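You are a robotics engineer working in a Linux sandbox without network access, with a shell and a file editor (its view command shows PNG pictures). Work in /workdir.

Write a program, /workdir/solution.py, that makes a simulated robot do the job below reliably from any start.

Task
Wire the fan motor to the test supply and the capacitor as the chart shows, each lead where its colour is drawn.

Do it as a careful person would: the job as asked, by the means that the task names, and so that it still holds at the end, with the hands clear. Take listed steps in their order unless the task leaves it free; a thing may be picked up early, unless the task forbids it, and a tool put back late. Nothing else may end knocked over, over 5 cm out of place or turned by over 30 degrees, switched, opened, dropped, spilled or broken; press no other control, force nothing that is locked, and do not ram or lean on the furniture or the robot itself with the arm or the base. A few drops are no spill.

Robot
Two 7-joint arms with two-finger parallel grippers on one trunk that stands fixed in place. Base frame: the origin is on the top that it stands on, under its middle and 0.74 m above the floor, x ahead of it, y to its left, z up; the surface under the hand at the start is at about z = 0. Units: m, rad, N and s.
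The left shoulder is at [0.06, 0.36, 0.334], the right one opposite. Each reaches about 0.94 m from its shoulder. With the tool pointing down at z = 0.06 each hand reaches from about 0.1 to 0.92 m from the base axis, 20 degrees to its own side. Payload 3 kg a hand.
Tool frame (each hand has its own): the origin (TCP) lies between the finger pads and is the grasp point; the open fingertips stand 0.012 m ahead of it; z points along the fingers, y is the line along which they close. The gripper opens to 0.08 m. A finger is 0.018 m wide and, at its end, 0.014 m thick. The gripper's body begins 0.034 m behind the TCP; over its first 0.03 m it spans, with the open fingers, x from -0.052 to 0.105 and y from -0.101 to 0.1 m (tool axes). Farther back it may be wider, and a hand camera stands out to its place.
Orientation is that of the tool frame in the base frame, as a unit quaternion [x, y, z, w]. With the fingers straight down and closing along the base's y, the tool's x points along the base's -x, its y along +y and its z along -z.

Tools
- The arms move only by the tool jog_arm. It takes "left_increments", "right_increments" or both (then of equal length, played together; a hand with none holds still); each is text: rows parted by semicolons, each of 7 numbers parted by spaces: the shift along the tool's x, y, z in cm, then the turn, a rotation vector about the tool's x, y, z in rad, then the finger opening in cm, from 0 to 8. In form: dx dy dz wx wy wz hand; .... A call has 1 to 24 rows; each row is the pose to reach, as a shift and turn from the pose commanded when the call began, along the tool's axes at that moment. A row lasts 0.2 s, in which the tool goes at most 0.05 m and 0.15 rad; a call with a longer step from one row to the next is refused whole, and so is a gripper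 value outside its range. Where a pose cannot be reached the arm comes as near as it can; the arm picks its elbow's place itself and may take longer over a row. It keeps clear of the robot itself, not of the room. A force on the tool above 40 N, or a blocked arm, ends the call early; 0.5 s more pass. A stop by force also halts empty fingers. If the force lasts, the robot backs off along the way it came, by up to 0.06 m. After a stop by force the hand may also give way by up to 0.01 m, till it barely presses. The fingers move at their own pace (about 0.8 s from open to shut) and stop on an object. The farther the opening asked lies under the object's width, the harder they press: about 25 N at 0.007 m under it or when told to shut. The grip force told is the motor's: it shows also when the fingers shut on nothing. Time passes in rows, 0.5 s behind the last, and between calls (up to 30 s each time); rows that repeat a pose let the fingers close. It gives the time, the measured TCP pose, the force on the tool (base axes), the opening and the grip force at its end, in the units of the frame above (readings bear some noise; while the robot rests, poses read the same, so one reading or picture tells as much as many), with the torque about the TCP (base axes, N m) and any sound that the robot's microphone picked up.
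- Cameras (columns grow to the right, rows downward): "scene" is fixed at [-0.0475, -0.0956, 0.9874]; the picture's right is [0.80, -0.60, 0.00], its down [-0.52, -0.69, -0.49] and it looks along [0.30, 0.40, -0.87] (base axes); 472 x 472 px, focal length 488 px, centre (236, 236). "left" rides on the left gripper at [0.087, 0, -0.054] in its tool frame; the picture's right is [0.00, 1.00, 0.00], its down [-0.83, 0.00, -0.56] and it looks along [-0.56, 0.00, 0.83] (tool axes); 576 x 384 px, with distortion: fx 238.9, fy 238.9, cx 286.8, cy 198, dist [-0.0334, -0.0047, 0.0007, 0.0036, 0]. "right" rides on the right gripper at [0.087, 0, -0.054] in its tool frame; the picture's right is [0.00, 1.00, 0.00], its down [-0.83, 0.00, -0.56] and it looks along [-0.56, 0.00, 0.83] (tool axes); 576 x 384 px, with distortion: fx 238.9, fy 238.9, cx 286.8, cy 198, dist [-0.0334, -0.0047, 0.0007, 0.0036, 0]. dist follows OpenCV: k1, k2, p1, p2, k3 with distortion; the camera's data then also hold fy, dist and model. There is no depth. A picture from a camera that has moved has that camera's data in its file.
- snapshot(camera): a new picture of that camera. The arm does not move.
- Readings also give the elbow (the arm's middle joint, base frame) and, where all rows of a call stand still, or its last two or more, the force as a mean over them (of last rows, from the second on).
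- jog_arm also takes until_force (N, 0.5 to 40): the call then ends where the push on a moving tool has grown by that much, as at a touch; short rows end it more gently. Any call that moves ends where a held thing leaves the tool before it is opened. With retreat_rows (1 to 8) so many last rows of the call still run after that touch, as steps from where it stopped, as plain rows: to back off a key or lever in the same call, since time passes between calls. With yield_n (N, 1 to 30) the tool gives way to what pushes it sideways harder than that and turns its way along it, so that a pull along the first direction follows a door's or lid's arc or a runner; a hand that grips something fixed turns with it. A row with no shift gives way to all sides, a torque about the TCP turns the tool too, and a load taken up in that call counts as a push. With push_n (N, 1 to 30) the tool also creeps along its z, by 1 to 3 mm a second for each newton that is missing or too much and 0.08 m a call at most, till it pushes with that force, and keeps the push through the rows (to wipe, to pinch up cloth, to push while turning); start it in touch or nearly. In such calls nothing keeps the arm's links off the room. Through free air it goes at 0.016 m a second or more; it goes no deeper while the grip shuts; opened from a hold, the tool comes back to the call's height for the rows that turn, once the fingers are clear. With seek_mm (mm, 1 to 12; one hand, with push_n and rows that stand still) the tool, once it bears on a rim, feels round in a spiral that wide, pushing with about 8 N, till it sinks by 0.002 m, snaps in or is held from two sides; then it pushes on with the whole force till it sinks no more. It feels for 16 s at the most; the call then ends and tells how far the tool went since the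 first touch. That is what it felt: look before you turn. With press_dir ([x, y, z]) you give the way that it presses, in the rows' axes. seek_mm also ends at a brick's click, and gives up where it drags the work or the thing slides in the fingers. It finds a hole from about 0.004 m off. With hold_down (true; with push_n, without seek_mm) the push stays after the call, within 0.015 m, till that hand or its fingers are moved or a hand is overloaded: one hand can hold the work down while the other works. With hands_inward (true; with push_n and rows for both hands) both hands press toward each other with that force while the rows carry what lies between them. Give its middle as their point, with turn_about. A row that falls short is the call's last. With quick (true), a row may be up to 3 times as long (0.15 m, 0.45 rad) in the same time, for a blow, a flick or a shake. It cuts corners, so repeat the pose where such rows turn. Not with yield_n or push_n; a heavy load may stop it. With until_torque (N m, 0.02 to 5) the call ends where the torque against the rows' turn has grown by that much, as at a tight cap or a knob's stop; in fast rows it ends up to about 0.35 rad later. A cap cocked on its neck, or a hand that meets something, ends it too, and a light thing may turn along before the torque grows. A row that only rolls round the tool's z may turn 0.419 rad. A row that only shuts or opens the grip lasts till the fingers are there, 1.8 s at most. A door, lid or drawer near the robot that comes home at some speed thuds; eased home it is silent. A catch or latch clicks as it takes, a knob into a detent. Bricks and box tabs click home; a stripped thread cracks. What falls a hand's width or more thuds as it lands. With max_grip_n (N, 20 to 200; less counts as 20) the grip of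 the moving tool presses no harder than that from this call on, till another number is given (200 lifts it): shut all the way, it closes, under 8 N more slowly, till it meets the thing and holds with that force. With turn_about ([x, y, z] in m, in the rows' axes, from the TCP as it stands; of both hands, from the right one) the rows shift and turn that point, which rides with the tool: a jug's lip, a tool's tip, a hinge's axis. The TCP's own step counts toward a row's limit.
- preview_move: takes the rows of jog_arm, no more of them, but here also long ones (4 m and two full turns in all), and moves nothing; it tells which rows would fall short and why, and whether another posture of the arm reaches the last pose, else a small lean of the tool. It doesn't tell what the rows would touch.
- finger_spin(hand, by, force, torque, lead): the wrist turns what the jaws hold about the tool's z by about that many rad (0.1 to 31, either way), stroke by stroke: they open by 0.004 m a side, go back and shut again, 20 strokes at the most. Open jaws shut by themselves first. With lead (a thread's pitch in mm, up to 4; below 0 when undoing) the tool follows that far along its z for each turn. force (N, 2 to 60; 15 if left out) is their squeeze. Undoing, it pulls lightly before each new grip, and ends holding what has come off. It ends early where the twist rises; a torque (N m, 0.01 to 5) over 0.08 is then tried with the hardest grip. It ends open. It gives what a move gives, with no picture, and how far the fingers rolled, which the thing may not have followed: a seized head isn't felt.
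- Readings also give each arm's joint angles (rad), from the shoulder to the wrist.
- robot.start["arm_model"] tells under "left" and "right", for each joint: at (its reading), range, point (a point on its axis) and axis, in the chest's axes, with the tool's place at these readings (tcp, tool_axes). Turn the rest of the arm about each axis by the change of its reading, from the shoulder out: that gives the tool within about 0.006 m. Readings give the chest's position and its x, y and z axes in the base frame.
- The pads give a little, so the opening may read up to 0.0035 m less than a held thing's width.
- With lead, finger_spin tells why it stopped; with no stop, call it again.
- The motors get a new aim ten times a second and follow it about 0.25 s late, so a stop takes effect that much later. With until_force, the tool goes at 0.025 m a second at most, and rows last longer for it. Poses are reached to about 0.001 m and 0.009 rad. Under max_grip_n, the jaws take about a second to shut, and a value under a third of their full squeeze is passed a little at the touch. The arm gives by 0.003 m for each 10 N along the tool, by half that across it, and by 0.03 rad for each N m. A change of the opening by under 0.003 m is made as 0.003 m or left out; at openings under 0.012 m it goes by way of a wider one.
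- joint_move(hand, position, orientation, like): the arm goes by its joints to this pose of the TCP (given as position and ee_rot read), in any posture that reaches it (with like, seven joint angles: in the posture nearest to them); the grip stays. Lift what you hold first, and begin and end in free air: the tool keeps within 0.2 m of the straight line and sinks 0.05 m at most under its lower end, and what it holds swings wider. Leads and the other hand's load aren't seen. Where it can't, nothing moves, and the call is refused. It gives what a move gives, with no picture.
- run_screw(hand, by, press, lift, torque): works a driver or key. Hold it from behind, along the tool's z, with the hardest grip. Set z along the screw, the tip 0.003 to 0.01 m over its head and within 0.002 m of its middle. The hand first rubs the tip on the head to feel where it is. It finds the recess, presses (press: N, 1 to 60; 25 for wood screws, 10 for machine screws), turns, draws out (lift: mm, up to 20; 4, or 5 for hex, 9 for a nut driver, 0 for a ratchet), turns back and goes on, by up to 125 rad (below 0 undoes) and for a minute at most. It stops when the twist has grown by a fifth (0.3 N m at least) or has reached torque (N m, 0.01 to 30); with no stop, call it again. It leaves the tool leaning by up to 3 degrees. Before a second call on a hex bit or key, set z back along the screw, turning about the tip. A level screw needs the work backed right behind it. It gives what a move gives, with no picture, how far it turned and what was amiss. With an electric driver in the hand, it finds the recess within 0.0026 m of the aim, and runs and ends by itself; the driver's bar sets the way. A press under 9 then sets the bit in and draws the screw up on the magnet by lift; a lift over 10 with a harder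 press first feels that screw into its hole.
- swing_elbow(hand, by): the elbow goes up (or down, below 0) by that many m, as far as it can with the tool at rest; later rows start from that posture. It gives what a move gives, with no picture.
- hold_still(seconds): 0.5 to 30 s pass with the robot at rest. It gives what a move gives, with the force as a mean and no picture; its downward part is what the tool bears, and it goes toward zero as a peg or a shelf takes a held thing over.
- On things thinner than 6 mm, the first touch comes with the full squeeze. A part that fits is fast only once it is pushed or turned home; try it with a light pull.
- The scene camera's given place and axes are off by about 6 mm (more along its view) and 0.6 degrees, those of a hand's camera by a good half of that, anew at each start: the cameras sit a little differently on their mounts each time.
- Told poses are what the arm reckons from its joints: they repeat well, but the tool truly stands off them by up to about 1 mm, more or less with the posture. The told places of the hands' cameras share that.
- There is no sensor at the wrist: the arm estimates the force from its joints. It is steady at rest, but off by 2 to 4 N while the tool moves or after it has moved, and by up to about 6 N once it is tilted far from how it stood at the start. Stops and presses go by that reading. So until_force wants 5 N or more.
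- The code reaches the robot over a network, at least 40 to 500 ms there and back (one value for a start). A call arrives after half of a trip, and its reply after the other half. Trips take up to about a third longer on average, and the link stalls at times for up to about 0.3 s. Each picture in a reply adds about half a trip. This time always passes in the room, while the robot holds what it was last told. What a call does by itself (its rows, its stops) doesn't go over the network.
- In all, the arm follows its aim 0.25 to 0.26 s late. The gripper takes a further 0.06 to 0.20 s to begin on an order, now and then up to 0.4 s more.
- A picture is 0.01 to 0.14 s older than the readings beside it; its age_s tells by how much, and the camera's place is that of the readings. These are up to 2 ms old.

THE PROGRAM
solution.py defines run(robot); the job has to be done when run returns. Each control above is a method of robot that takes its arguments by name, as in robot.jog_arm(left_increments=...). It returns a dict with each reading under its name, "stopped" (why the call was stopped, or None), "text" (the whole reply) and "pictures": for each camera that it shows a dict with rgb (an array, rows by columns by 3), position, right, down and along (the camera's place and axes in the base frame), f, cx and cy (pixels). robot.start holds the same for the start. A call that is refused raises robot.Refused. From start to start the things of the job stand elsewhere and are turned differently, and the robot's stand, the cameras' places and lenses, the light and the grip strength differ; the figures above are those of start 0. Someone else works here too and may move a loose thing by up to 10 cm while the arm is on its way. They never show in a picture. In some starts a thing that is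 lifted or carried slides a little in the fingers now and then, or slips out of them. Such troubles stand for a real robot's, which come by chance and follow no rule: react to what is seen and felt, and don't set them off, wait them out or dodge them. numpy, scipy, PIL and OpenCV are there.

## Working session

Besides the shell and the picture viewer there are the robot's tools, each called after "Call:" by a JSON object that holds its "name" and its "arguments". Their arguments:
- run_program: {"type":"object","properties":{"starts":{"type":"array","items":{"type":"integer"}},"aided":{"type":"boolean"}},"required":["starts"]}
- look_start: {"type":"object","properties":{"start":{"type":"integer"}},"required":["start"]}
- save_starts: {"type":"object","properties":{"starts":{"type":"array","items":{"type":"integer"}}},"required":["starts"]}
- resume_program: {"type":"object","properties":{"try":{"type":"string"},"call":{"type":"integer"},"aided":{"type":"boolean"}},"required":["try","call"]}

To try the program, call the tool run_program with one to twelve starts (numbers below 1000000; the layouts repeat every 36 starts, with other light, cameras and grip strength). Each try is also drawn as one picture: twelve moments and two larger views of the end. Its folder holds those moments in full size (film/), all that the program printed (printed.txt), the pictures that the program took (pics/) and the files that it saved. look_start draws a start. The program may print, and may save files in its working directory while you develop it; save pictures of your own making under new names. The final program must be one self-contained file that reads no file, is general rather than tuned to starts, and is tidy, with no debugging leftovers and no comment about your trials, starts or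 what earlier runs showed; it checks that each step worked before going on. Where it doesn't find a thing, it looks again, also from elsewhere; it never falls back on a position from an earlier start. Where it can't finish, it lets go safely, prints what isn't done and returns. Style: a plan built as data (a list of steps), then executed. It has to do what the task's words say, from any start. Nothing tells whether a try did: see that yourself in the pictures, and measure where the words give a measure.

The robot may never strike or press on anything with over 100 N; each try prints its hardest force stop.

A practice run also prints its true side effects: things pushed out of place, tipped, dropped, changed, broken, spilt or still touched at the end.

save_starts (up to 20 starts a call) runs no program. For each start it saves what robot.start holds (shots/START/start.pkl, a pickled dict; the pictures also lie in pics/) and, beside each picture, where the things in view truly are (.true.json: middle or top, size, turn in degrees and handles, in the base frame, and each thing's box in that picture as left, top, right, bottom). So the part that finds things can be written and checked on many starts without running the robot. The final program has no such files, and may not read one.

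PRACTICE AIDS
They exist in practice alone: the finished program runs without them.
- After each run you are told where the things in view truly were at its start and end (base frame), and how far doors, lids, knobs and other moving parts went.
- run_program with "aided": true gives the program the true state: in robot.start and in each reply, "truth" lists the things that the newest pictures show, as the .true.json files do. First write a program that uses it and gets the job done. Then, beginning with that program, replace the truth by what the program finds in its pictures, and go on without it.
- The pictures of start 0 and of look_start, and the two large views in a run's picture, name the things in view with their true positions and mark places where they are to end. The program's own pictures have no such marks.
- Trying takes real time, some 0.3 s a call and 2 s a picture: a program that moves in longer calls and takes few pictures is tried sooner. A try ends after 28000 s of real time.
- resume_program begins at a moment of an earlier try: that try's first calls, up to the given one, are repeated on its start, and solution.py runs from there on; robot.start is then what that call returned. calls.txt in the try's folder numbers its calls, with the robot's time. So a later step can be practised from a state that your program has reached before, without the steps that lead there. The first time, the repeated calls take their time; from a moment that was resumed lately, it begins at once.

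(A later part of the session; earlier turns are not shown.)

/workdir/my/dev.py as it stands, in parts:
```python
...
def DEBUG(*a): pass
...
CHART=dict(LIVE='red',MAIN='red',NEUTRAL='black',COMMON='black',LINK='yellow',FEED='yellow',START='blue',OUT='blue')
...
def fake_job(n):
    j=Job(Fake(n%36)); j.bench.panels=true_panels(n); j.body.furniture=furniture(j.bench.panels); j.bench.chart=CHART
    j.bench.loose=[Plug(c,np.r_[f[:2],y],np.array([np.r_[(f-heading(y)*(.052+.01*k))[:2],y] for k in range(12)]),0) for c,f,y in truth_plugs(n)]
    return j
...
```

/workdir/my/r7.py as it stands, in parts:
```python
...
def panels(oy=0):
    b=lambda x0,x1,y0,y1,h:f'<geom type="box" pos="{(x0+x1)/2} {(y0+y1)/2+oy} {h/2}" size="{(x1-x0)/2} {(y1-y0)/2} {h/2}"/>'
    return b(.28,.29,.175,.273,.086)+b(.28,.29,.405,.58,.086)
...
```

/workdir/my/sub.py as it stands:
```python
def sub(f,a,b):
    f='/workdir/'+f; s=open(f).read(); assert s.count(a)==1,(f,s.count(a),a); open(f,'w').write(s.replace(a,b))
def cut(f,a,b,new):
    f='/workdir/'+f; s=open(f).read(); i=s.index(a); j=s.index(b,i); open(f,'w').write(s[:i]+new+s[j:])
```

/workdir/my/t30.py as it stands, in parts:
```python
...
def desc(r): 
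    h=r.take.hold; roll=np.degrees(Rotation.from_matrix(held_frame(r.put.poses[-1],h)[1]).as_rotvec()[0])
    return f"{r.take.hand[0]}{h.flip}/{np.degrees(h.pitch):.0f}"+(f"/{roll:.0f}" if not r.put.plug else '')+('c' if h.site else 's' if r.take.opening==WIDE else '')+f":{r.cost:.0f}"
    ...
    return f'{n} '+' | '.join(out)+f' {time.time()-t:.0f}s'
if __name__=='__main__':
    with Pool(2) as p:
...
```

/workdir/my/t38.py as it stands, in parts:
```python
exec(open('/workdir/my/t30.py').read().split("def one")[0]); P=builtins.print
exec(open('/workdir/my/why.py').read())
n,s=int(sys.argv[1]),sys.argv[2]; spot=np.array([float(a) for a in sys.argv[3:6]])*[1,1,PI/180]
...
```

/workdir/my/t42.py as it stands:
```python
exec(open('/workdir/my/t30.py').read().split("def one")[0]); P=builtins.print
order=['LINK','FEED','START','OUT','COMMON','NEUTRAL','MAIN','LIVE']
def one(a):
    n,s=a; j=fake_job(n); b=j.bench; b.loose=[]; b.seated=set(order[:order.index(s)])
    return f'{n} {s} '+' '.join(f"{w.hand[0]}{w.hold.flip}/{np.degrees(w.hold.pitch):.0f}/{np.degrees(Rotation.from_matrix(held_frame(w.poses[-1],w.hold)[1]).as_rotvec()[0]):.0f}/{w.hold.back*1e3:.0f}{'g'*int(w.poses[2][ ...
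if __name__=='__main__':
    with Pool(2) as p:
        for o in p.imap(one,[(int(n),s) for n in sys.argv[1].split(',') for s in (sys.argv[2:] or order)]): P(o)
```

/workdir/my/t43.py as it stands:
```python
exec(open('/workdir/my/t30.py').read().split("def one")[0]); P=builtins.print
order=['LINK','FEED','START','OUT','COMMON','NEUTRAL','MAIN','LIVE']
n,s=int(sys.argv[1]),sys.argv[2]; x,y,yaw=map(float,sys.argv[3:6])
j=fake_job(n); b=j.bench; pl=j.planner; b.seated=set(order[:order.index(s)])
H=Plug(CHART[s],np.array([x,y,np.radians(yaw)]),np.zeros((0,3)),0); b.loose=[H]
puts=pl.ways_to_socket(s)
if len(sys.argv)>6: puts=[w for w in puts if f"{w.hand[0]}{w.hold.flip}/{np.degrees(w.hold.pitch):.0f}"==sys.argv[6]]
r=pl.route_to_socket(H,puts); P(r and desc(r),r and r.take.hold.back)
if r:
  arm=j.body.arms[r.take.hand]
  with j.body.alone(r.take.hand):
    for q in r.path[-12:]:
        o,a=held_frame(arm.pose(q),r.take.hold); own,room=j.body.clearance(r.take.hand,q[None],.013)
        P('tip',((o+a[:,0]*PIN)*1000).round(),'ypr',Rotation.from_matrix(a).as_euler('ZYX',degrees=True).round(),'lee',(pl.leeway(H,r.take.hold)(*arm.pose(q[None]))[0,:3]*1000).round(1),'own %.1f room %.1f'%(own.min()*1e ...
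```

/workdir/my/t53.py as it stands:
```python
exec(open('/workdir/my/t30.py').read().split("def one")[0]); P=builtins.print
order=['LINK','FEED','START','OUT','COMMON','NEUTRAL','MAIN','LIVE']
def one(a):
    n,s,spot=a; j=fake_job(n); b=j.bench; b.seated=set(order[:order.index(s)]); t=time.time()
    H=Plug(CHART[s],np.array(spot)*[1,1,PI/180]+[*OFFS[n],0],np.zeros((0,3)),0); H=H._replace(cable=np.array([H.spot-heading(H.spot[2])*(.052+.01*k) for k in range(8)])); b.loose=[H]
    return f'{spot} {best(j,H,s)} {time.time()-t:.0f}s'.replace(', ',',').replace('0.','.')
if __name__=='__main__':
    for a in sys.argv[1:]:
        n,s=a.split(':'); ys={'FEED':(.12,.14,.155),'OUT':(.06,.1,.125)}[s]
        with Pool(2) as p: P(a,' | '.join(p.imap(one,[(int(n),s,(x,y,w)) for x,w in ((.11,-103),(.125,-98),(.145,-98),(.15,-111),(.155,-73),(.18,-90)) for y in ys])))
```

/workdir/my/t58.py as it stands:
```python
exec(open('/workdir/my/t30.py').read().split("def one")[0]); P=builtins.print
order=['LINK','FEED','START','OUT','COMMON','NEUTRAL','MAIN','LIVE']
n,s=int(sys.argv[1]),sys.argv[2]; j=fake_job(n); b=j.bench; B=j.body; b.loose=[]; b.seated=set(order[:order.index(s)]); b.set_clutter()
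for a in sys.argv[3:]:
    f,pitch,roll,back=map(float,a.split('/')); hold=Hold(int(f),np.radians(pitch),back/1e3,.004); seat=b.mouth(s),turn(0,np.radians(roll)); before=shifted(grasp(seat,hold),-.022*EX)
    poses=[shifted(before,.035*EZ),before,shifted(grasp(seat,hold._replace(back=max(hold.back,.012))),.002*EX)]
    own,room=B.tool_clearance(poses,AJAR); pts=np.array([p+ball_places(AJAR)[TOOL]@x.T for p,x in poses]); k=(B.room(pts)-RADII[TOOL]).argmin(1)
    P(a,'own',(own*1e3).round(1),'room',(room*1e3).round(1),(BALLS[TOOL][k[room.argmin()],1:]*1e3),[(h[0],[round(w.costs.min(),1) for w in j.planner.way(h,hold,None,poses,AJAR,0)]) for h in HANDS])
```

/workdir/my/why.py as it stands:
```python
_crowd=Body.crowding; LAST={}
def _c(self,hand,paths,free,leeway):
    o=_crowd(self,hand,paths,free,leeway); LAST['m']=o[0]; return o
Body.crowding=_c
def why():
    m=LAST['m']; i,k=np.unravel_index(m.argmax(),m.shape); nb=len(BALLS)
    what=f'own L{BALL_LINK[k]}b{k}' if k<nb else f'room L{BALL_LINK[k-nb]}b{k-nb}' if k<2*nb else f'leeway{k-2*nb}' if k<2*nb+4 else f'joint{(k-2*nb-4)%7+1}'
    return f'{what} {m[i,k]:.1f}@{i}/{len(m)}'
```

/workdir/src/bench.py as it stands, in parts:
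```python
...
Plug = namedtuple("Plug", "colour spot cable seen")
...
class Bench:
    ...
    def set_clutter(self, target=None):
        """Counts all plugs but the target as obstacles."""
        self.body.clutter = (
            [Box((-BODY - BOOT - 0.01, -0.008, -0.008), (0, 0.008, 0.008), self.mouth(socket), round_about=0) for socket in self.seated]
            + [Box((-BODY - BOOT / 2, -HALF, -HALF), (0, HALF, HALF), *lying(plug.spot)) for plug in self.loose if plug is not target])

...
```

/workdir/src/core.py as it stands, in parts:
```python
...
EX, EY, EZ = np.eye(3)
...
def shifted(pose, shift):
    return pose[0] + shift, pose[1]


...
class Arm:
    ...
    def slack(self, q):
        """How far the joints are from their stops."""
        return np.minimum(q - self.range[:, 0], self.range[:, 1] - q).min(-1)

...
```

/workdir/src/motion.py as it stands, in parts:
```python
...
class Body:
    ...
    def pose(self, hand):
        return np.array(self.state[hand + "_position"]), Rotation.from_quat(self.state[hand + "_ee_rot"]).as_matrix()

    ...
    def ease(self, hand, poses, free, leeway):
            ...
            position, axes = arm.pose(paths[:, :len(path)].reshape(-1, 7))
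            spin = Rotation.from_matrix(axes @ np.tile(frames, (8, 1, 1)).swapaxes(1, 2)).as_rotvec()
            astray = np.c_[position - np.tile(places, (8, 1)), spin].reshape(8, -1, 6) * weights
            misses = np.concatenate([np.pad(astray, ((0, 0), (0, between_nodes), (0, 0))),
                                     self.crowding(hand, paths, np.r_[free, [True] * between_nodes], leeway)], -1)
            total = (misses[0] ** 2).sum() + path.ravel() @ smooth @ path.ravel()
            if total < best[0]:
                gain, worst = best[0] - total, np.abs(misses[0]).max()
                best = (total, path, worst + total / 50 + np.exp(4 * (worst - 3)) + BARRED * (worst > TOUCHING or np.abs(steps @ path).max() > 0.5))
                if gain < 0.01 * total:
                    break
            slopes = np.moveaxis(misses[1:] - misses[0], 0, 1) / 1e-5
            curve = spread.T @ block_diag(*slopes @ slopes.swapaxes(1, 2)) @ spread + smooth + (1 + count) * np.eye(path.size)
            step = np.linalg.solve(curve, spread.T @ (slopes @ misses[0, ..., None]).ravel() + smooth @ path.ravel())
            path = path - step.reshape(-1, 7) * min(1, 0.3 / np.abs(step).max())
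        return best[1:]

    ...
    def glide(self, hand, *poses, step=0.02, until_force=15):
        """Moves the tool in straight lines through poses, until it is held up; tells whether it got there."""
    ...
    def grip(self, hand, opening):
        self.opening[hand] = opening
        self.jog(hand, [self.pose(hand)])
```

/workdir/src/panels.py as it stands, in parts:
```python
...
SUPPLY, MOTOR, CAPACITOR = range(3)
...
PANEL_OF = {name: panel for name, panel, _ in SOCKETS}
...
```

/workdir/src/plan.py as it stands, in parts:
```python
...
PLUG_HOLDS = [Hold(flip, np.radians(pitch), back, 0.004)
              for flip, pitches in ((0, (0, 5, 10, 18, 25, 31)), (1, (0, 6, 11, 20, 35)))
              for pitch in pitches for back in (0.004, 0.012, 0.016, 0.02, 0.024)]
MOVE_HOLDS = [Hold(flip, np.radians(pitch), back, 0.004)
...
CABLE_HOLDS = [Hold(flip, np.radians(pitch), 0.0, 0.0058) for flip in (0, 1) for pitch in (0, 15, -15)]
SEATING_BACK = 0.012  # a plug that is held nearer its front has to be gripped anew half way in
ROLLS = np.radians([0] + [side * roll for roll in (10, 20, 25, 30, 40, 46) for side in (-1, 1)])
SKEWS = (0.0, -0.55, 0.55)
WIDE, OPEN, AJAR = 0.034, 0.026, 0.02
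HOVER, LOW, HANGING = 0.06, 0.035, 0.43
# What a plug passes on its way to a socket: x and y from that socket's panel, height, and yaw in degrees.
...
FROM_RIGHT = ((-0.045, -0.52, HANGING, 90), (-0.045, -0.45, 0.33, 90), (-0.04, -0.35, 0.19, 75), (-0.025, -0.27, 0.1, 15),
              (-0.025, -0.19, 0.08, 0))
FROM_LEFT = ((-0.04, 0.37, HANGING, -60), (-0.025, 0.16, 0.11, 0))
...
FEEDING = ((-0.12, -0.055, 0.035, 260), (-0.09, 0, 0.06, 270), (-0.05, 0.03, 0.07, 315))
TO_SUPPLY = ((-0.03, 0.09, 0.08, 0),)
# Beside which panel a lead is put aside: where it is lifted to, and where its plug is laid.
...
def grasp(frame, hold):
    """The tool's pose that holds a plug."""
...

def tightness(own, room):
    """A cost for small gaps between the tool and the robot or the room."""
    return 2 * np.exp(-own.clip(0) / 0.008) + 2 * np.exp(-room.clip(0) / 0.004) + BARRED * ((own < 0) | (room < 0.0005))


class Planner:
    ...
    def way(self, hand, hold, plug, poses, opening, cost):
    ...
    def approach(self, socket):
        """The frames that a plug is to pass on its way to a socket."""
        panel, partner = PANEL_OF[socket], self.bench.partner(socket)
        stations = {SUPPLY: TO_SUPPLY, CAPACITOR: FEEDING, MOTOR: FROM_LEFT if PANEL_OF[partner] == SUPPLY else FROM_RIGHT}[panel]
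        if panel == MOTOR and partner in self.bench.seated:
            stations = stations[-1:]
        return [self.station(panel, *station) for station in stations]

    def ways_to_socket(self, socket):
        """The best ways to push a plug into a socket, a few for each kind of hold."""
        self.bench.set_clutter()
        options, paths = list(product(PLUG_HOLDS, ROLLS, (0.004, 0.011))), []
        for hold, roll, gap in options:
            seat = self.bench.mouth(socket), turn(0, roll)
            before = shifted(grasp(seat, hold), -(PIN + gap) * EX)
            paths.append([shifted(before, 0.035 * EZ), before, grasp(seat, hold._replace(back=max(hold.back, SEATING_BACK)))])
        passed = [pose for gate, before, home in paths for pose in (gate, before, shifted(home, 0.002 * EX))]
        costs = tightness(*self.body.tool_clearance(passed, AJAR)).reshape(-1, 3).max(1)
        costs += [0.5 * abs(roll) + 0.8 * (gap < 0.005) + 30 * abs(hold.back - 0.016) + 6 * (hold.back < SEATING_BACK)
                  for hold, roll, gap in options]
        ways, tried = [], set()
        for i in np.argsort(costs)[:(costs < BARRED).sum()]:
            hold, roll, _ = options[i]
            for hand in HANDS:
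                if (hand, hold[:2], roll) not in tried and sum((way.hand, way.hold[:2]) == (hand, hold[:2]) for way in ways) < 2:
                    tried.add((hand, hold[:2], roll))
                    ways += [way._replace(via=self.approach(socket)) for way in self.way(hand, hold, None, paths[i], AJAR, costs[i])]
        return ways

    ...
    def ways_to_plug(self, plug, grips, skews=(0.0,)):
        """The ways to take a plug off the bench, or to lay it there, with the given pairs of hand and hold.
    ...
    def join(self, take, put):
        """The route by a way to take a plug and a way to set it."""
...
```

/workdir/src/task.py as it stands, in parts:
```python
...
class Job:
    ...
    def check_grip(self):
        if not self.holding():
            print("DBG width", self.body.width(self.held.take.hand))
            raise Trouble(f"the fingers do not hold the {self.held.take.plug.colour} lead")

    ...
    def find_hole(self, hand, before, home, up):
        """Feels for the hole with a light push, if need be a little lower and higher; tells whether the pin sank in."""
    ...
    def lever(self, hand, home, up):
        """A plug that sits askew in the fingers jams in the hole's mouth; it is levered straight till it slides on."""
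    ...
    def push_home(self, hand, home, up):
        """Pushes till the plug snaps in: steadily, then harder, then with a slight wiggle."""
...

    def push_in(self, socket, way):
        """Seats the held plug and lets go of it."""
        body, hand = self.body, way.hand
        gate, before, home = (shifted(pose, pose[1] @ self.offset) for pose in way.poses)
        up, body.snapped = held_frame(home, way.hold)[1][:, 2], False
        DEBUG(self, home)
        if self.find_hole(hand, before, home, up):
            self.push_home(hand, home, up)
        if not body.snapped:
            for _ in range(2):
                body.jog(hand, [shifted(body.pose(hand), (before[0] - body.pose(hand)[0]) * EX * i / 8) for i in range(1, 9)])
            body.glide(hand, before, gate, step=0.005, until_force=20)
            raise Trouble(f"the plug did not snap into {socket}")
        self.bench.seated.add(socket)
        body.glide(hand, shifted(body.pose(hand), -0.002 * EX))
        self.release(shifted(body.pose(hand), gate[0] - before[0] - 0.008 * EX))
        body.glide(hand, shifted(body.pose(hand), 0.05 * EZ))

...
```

```bash
cd /workdir && python - <<'EOF'
exec(open('/workdir/my/sub.py').read())
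sub('src/plan.py',"(1, (0, 6, 11, 20, 35)))","(1, (0, 6, 10, 20, 35)))")
sub('src/plan.py',"""SEATING_BACK = 0.012  # a plug that is held nearer its front has to be gripped anew half way in
""","")
sub('src/plan.py',"(10, 20, 25, 30, 40, 46)","(10, 15, 20, 25, 30, 40, 46)")
sub('src/plan.py',"0.034, 0.026, 0.02\n","0.034, 0.026, 0.018\n")
sub('src/plan.py',"grasp(seat, hold._replace(back=max(hold.back, SEATING_BACK)))])","shifted(grasp(seat, hold), -overhang(hold) * EX)])")
sub('src/plan.py',""" + 6 * (hold.back < SEATING_BACK)
                  for hold, roll, gap in options]""",""" + 600 * overhang(hold) for hold, roll, gap in options]""")
sub('src/plan.py',"[0.5 * abs(roll) + 0.8","[abs(roll) ** 2 + 0.8")
sub('src/plan.py','''def tightness(own, room):''','''def overhang(hold):
    """How much farther back a plug has to be gripped, once it is half way in, if it was taken at its very front."""
    return 0.01 * (hold.back < 0.01)


def tightness(own, room):''')
sub('src/plan.py','''TO_SUPPLY = ''','''# Where the panels stand close to that foot, a plug passes it high up, and there is no room to feed the slack.
OVER_FOOT = FROM_RIGHT[:2] + ((-0.01, -0.33, 0.24, 60), (0.05, -0.19, 0.2, 0), (-0.025, -0.06, 0.14, 0))
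BESIDE_FOOT = ((-0.06, -0.07, 0.06, 315),)
TO_SUPPLY = ''')
cut('src/plan.py',"        stations = {SUPPLY: TO_SUPPLY","        if panel == MOTOR and partner",'''        cramped = self.bench.panels[MOTOR, 0] - self.body.arms["left"].shoulder[0] < 0.175
        from_right, to_capacitor = (OVER_FOOT, BESIDE_FOOT) if cramped else (FROM_RIGHT, FEEDING)
        stations = {SUPPLY: TO_SUPPLY, CAPACITOR: to_capacitor, MOTOR: FROM_LEFT if PANEL_OF[partner] == SUPPLY else from_right}[panel]
''')
sub('src/task.py','''    def push_in(self, socket, way):''','''    def regrip(self, hand, shift):
        """Shifts the grip along a plug whose pin rests in the hole."""
        body = self.body
        body.glide(hand, shifted(body.pose(hand), -0.001 * EX))
        body.grip(hand, AJAR)
        body.glide(hand, shifted(body.pose(hand), shift * EX), step=0.005)
        body.grip(hand, 0)
        self.check_grip()
        DEBUG(self, "pressR")

    def push_in(self, socket, way):''')
sub('src/task.py','''        if self.find_hole(hand, before, home, up):
            self.push_home(hand, home, up)
''','''        if self.find_hole(hand, before, home, up):
            if overhang(way.hold):
                if body.pose(hand)[0][0] < home[0][0]:
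                    self.lever(hand, shifted(home, overhang(way.hold) * EX), up)
                self.regrip(hand, -overhang(way.hold))
            self.push_home(hand, home, up)
''')
EOF
OMP_NUM_THREADS=1 python my/t42.py 10,32 LINK FEED START | cut -c1-330; OMP_NUM_THREADS=1 python my/t43.py 10 LINK .25 .1 90; OMP_NUM_THREADS=1 python my/t43.py 10 START .35 .1 90 | head -1;  time OMP_NUM_THREADS=1 python my/t53.py 10:FEED 10:OUT
```

```text
10 LINK l0/10/-10/20:1.1 l0/18/-15/16:1.1 l0/10/-15/20:1.3 l0/5/-10/24:1.3 l1/35/-40/16:1.7 l1/20/-15/16:1.7 l0/31/-40/24:1.7 l0/18/-20/16:1.8 l0/25/-20/16:1.8 l0/5/-15/24:1.8 l0/31/-20/16:2.1 l0/0/-10/24:2.3 l1/20/-20/24:2.3 l0/25/-30/16:2.8 l1/35/-30/16:2.9 l0/0/0/24:4.4
10 FEED 
10 START l0/0/-15/24g:5.0 l1/0/-15/24g:5.5 l0/10/-15/4g:9.6 l0/10/-10/4g:11.1 l1/10/-10/4g:11.8
32 LINK l0/10/-25/16g:5.0 l0/10/-20/4g:9.7 l0/18/-25/4g:10.4
32 FEED r1/10/46/16:3.5 r1/20/40/12:4.1 l1/10/46/16:4.5 r1/20/46/12:5.4 l1/20/46/12:6.2 r0/18/30/4g:10.6 l0/10/20/4g:10.7 r0/31/40/4g:12.0
32 START 
None None
None None
10:FEED (.11,.12,-103) NOPUT 1s | (.11,.14,-103) NOPUT 1s | (.11,.155,-103) NOPUT 1s | (.125,.12,-98) NOPUT 1s | (.125,.14,-98) NOPUT 1s | (.125,.155,-98) NOPUT 1s | (.145,.12,-98) NOPUT 1s | (.145,.14,-98) NOPUT 1s | (.145,.155,-98) NOPUT 1s | (.15,.12,-111) NOPUT 1s | (.15,.14,-111) NOPUT 1s | (.15,.155,-111) NOPUT 1s | (.155,.12,-73) NOPUT 1s | (.155,.14,-73) NOPUT 1s | (.155,.155,-73) NOPUT 1s | (.18,.12,-90) NOPUT 1s | (.18,.14,-90) NOPUT 1s | (.18,.155,-90) NOPUT 1s
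10:OUT (.11,.06,-103) r1/20/40s:22 11s | (.11,.1,-103) NONE 32s | (.11,.125,-103) STAGE r1/-15s:12 4s | (.125,.06,-98) r0/10/40s:12 4s | (.125,.1,-98) STAGE r0/-20:6 12s | (.125,.125,-98) STAGE r1/-15s:10 4s | (.145,.06,-98) r0/10/40s:10 5s | (.145,.1,-98) r0/0/46s:18 7s | (.145,.125,-98) STAGE r1/-15:7 4s | (.15,.06,-111) r0/10/40:8 4s | (.15,.1,-111) r1/0/46:14 8s | (.15,.125,-111) STAGE r0/-20:6 4s | (.155,.06,-73) r1/6/40:11 5s | (.155,.1,-73) r0/0/46s:16 5s | (.155,.125,-73) STAGE l0/-40:3 3s | (.18,.06,-90) r1/6/40:7 3s | (.18,.1,-90) r1/0/40:9 2s | (.18,.125,-90) STAGE l0/-40:3 3s
real	1m6.585s
user	2m4.921s
sys	0m4.751s
```

```bash
cd /workdir && sed -i 's/grasp(seat,hold._replace(back=max(hold.back,.012))),.002\*EX)/grasp(seat,hold),(.002-overhang(hold))*EX)/' my/t58.py && OMP_NUM_THREADS=1 python my/t58.py 10 FEED 1/10/46/4 1/10/45/3 1/11/46/3 1/11/45/3 1/12/46/3 ; OMP_NUM_THREADS=1 python my/t38.py 10 LINK .25 .1 90 | cut -c1-220 | head -24
```

```text
1/10/46/4 own [ 4.1  1.3 13.4] room [2.4 1.4 0.5] [  0.   0. -78.  31.] [('l', []), ('r', [np.float64(1.8)])]
1/10/45/3 own [ 4.1  1.4 13.5] room [2.2 0.5 0.2] [  0.   0. -78.  31.] [('l', []), ('r', [np.float64(1.8)])]
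1/11/46/3 own [ 3.7  1.1 13.1] room [3.9 2.5 0.9] [  0.   0. -78.  31.] [('l', []), ('r', [np.float64(1.9)])]
1/11/45/3 own [ 3.1  0.2 12.5] room [3.7 1.4 1.5] [ 95. -10. -53.   4.] [('l', []), ('r', [np.float64(1.9)])]
1/12/46/3 own [ 2.7 -0.1 12.2] room [5.4 3.5 2.2] [  0.   0. -78.  31.] [('l', []), ('r', [np.float64(1.9)])]
l0/31/-20:11096313 0.016 take 0.8 put 2.1 own 13@34 L5 room 7@33 L7 slack 0.02@36 j4 step 1.09 room L7b44 4.4@88/101 q7 [-2.79  1.  ]
l0/31/-20s:968936825 0.016 take 2.7 put 2.1 own 10@38 L8 room 15@37 L8 slack -0.02@40 j4 step 1.02 joint4 4.1@41/107 q7 [-3.11  1.  ]
l0/5/-10:5515689 0.024 take 0.5 put 1.3 own 15@42 L6 room 11@35 L8 slack 0.05@37 j4 step 1.48 joint4 2.3@38/101 q7 [-3.57 -3.4 ]
l0/5/-15:131204209 0.024 take 0.5 put 1.8 own 15@42 L6 room -8@33 L8 slack 0.06@37 j4 step 0.95 room L8b76 6.4@87/101 q7 [-3.57 -3.51]
l0/5/-10s:3118181 0.024 take 3.1 put 1.3 own 15@44 L6 room 11@37 L8 slack 0.05@39 j4 step 1.46 joint4 2.4@40/105 q7 [-3.29 -3.39]
l0/5/-15s:163041230 0.024 take 3.1 put 1.8 own 15@44 L8 room -7@37 L8 slack 0.06@41 j4 step 0.92 room L8b76 6.7@94/107 q7 [-3.29 -3.51]
l0/5/-10s:3266991 0.024 take 2.6 put 1.3 own 15@44 L6 room 11@37 L8 slack 0.05@39 j4 step 1.46 joint4 2.4@40/105 q7 [-3.17 -3.4 ]
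l0/5/-15s:117227593 0.024 take 2.6 put 1.8 own 14@44 L8 room -9@37 L8 slack 0.04@41 j4 step 1.02 room L8b76 6.3@94/107 q7 [-3.17 -3.51]
l0/18/-20:349761 0.016 take 0.2 put 1.8 own 14@40 L8 room 19@40 L8 slack 0.08@48 j6 step 1.06 joint6 1.8@52/101 q7 [-2.79  1.07]
l0/18/-15:12249776 0.016 take 0.2 put 1.1 own 15@40 L8 room 20@40 L8 slack 0.10@32 j4 step 0.99 joint4 1.3@33/101 q7 [-2.79  0.78]
l0/18/-20s:1359268190 0.016 take 2.8 put 1.8 own 6@41 L8 room 2@41 L8 slack 0.09@40 j4 step 0.87 room L8b74 3.0@44/107 q7 [-3.2   1.17]
l0/18/-15s:3446763660 0.016 take 2.8 put 1.1 own 11@40 L8 room 8@40 L8 slack 0.11@41 j6 step 1.12 room L8b77 1.7@43/107 q7 [-3.2   0.86]
l0/18/-20s:3482992 0.016 take 2.4 put 1.8 own 19@47 L8 room 15@43 L8 slack 0.07@51 j6 step 1.18 joint6 1.9@52/107 q7 [-2.41  1.01]
l0/18/-15s:208361507 0.016 take 2.4 put 1.1 own 11@45 L8 room -8@40 L8 slack 0.05@47 j6 step 0.79 room L8b76 5.6@43/107 q7 [-2.41 -3.52]
l0/25/-20:436962 0.016 take 0.2 put 1.8 own -1@34 L5 room -1@34 L8 slack -0.06@35 j4 step 1.71 joint4 4.9@36/101 q7 [-2.8   0.93]
l0/25/-30:1412297206648776 0.016 take 0.2 put 2.8 own 9@33 L8 room 4@34 L8 slack -0.03@49 j6 step 1.63 own L5b33 11.7@52/103 q7 [-2.8   1.27]
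l0/25/-20s:1635722 0.016 take 2.5 put 1.8 own 14@36 L6 room 13@36 L8 slack 0.11@41 j4 step 1.08 room L8b87 1.7@94/107 q7 [-3.15  1.1 ]
l0/25/-30s:24510010244024397824 0.016 take 2.5 put 2.8 own 7@37 L5 room 6@38 L8 slack -0.09@52 j2 step 1.96 own L5b34 14.2@53/109 q7 [-3.15 -0.55]
l0/25/-20s:13303019 0.016 take 3.2 put 1.8 own 14@38 L5 room 3@38 L8 slack 0.05@40 j4 step 1.04 room L8b76 5.4@95/107 q7 [-2.46  1.12]
l0/25/-30s:753005254057532588032 0.016 take 3.2 put 2.8 own 14@39 L5 room 11@39 L8 slack -0.03@52 j2 step 1.13 own L5b34 15.0@56/109 q7 [-2.46 -0.56]
l1/35/-30:1833992292 0.016 take 1.4 put 2.9 own 15@38 L8 room 12@36 L8 slack -0.10@38 j4 step 1.01 joint4 6.0@39/103 q7 [0.35 1.02]
l1/35/-40:247506 0.016 take 1.4 put 1.7 own 15@37 L6 room 15@36 L8 slack -0.07@38 j4 step 0.99 joint4 5.3@39/105 q7 [0.35 0.83]
l1/35/-30s:7874765 0.016 take 2.7 put 2.9 own 16@44 L6 room 14@40 L8 slack 0.04@52 j4 step 0.72 joint4 2.6@53/109 q7 [0.05 0.73]
l1/35/-40s:8872759 0.016 take 2.7 put 1.7 own 16@45 L6 room 14@40 L8 slack 0.09@50 j4 step 0.71 leeway0 2.7@102/111 q7 [0.05 0.85]
```

```bash
cd /workdir && python - <<'EOF'
exec(open('/workdir/my/sub.py').read())
sub('src/plan.py',"(1, (0, 6, 10, 20, 35)))","(1, (0, 6, 11, 20, 35)))")
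sub('src/plan.py',"(0.004, 0.012, 0.016, 0.02, 0.024)","(0.003, 0.012, 0.016, 0.02, 0.024)")
sub('src/motion.py',"np.exp(4 * (worst - 3))","8 * max(worst - 3, 0)")
EOF
cat > my/t59.py <<'EOF'
exec(open('/workdir/my/t30.py').read().split("def one")[0]); P=builtins.print
exec(open('/workdir/my/why.py').read())
order=['LINK','FEED','START','OUT','COMMON','NEUTRAL','MAIN','LIVE']
def parse(s): return tuple(tuple(float(v)/k for v,k in zip(w.replace('/',',').split(','),(100,100,100,1))) for w in s.split())
def one(a):
    global OVER_FOOT
    OVER_FOOT=FROM_RIGHT[:2]+parse(a); out=[]
    for s,spot in (('LINK',(.25,.1,1.57)),('START',(.35,.12,1.2))):
        j=fake_job(10); b=j.bench; pl=j.planner; b.seated=set(order[:order.index(s)]); H=Plug(CHART[s],np.array(spot),np.zeros((0,3)),0); b.loose=[H]
        puts=pl.ways_to_socket(s); b.set_clutter(H); seen=set()
        for p in sorted(puts,key=lambda w:w.costs.min()):
            if p.hold[:2] in seen or p.hold.pitch>.36: continue
            seen.add(p.hold[:2]); t=pl.ways_to_plug(H,[p[:2]])
            if t: r=pl.join(t[0],p); out.append(desc(r)+(' '+why().split('@')[0] if r.cost>100 and len(sys.argv)<4 else ''))
        out.append('|')
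    return a+'\n    '+' '.join(out)
if __name__=='__main__':
    with Pool(2) as p:
        for o in p.imap(one,sys.argv[1:]): P(o)
EOF
time OMP_NUM_THREADS=1 python my/t59.py " -3,-35,20/75 0,-27,15/30 3,-19,12/0" " -3,-35,20/75 2,-27,17/15 5,-19,13/0 -2,-9,11/0" " -3,-35,20/75 -2,-27,12/30 3,-17,8/0 -2,-11,8/-20" " -3,-35,20/75 -2,-27,14/50 1,-18,13/45 -2,-10,12/0"  " -3,-35,20/60 0,-27,15/0 2,-18,12/-20 -2,-10,11/-20" " 2,-40,30/60 8,-28,30/0 8,-15,30/0 0,0,22/0 -3,0,12/0" " -3,-35,20/90 -2,-27,15/90 1,-18,14/90 -2,-5,14/80 -3,0,12/0" " -3,-35,20/60 0,-27,15/-30 1,-18,13/-70 -2,-8,12/-50 -3,-3,11/0"
```

```text
 -3,-35,20/75 0,-27,15/30 3,-19,12/0
    l0/10/-10:144 l0/18/-15:151 l0/5/-10:143 l1/20/-15:123 l0/0/-10:142 | l0/0/-15:146 l1/0/-15:124 l0/10/-15:150 l1/11/-10:163 |
 -3,-35,20/75 2,-27,17/15 5,-19,13/0 -2,-9,11/0
    l0/10/-10:144 l0/18/-15:150 l0/5/-10:140 l1/20/-15:124 l0/0/-10:147 | l0/0/-15:146 l1/0/-15:129 l0/10/-15:151 l1/11/-10:127 |
 -3,-35,20/75 -2,-27,12/30 3,-17,8/0 -2,-11,8/-20
    l0/10/-10:155 l0/18/-15:155 l0/5/-10:142 l1/20/-15:119 l0/0/-10:143 | l0/0/-15:147 l1/0/-15:15 l0/10/-15:150 l1/11/-10:136 |
 -3,-35,20/75 -2,-27,14/50 1,-18,13/45 -2,-10,12/0
    l0/10/-10:148 l0/18/-15:142 l0/5/-10:151 l1/20/-15:114 l0/0/-10:144 | l0/0/-15:144 l1/0/-15:252 l0/10/-15:152 l1/11/-10:132 |
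 -3,-35,20/60 0,-27,15/0 2,-18,12/-20 -2,-10,11/-20
    l0/10/-10:145 l0/18/-15:144 l0/5/-10:146 l1/20/-15:128 l0/0/-10:142 | l0/0/-15:144 l1/0/-15:144 l0/10/-15:152 l1/11/-10:127 |
 2,-40,30/60 8,-28,30/0 8,-15,30/0 0,0,22/0 -3,0,12/0
    l0/10/-10:131 l0/18/-15:316 l0/5/-10:122 l1/20/-15:161 l0/0/-10:216 | l0/0/-15:168 l1/0/-15:165 l0/10/-15:246 l1/11/-10:168 |
 -3,-35,20/90 -2,-27,15/90 1,-18,14/90 -2,-5,14/80 -3,0,12/0
    l0/10/-10:145 l0/18/-15:147 l0/5/-10:141 l1/20/-15:125 l0/0/-10:143 | l0/0/-15:145 l1/0/-15:123 l0/10/-15:158 l1/11/-10:138 |
 -3,-35,20/60 0,-27,15/-30 1,-18,13/-70 -2,-8,12/-50 -3,-3,11/0
    l0/10/-10:148 l0/18/-15:144 l0/5/-10:150 l1/20/-15:119 l0/0/-10:193 | l0/0/-15:151 l1/0/-15:146 l0/10/-15:152 l1/11/-10:128 |
real	1m30.721s
user	2m24.645s
sys	0m10.359s
```

```bash
cd /workdir && ls && wc -l src/*.py && ls runs | tail -5
```

```text
bak
my
pics
runs
shots
solution.py
src
start0
  246 src/bench.py
  240 src/core.py
  146 src/leads.py
  324 src/motion.py
  116 src/panels.py
  286 src/plan.py
  296 src/task.py
  106 src/vision.py
 1760 total
045_start7
045_start9
046_start7
047_start9
048_start26
```

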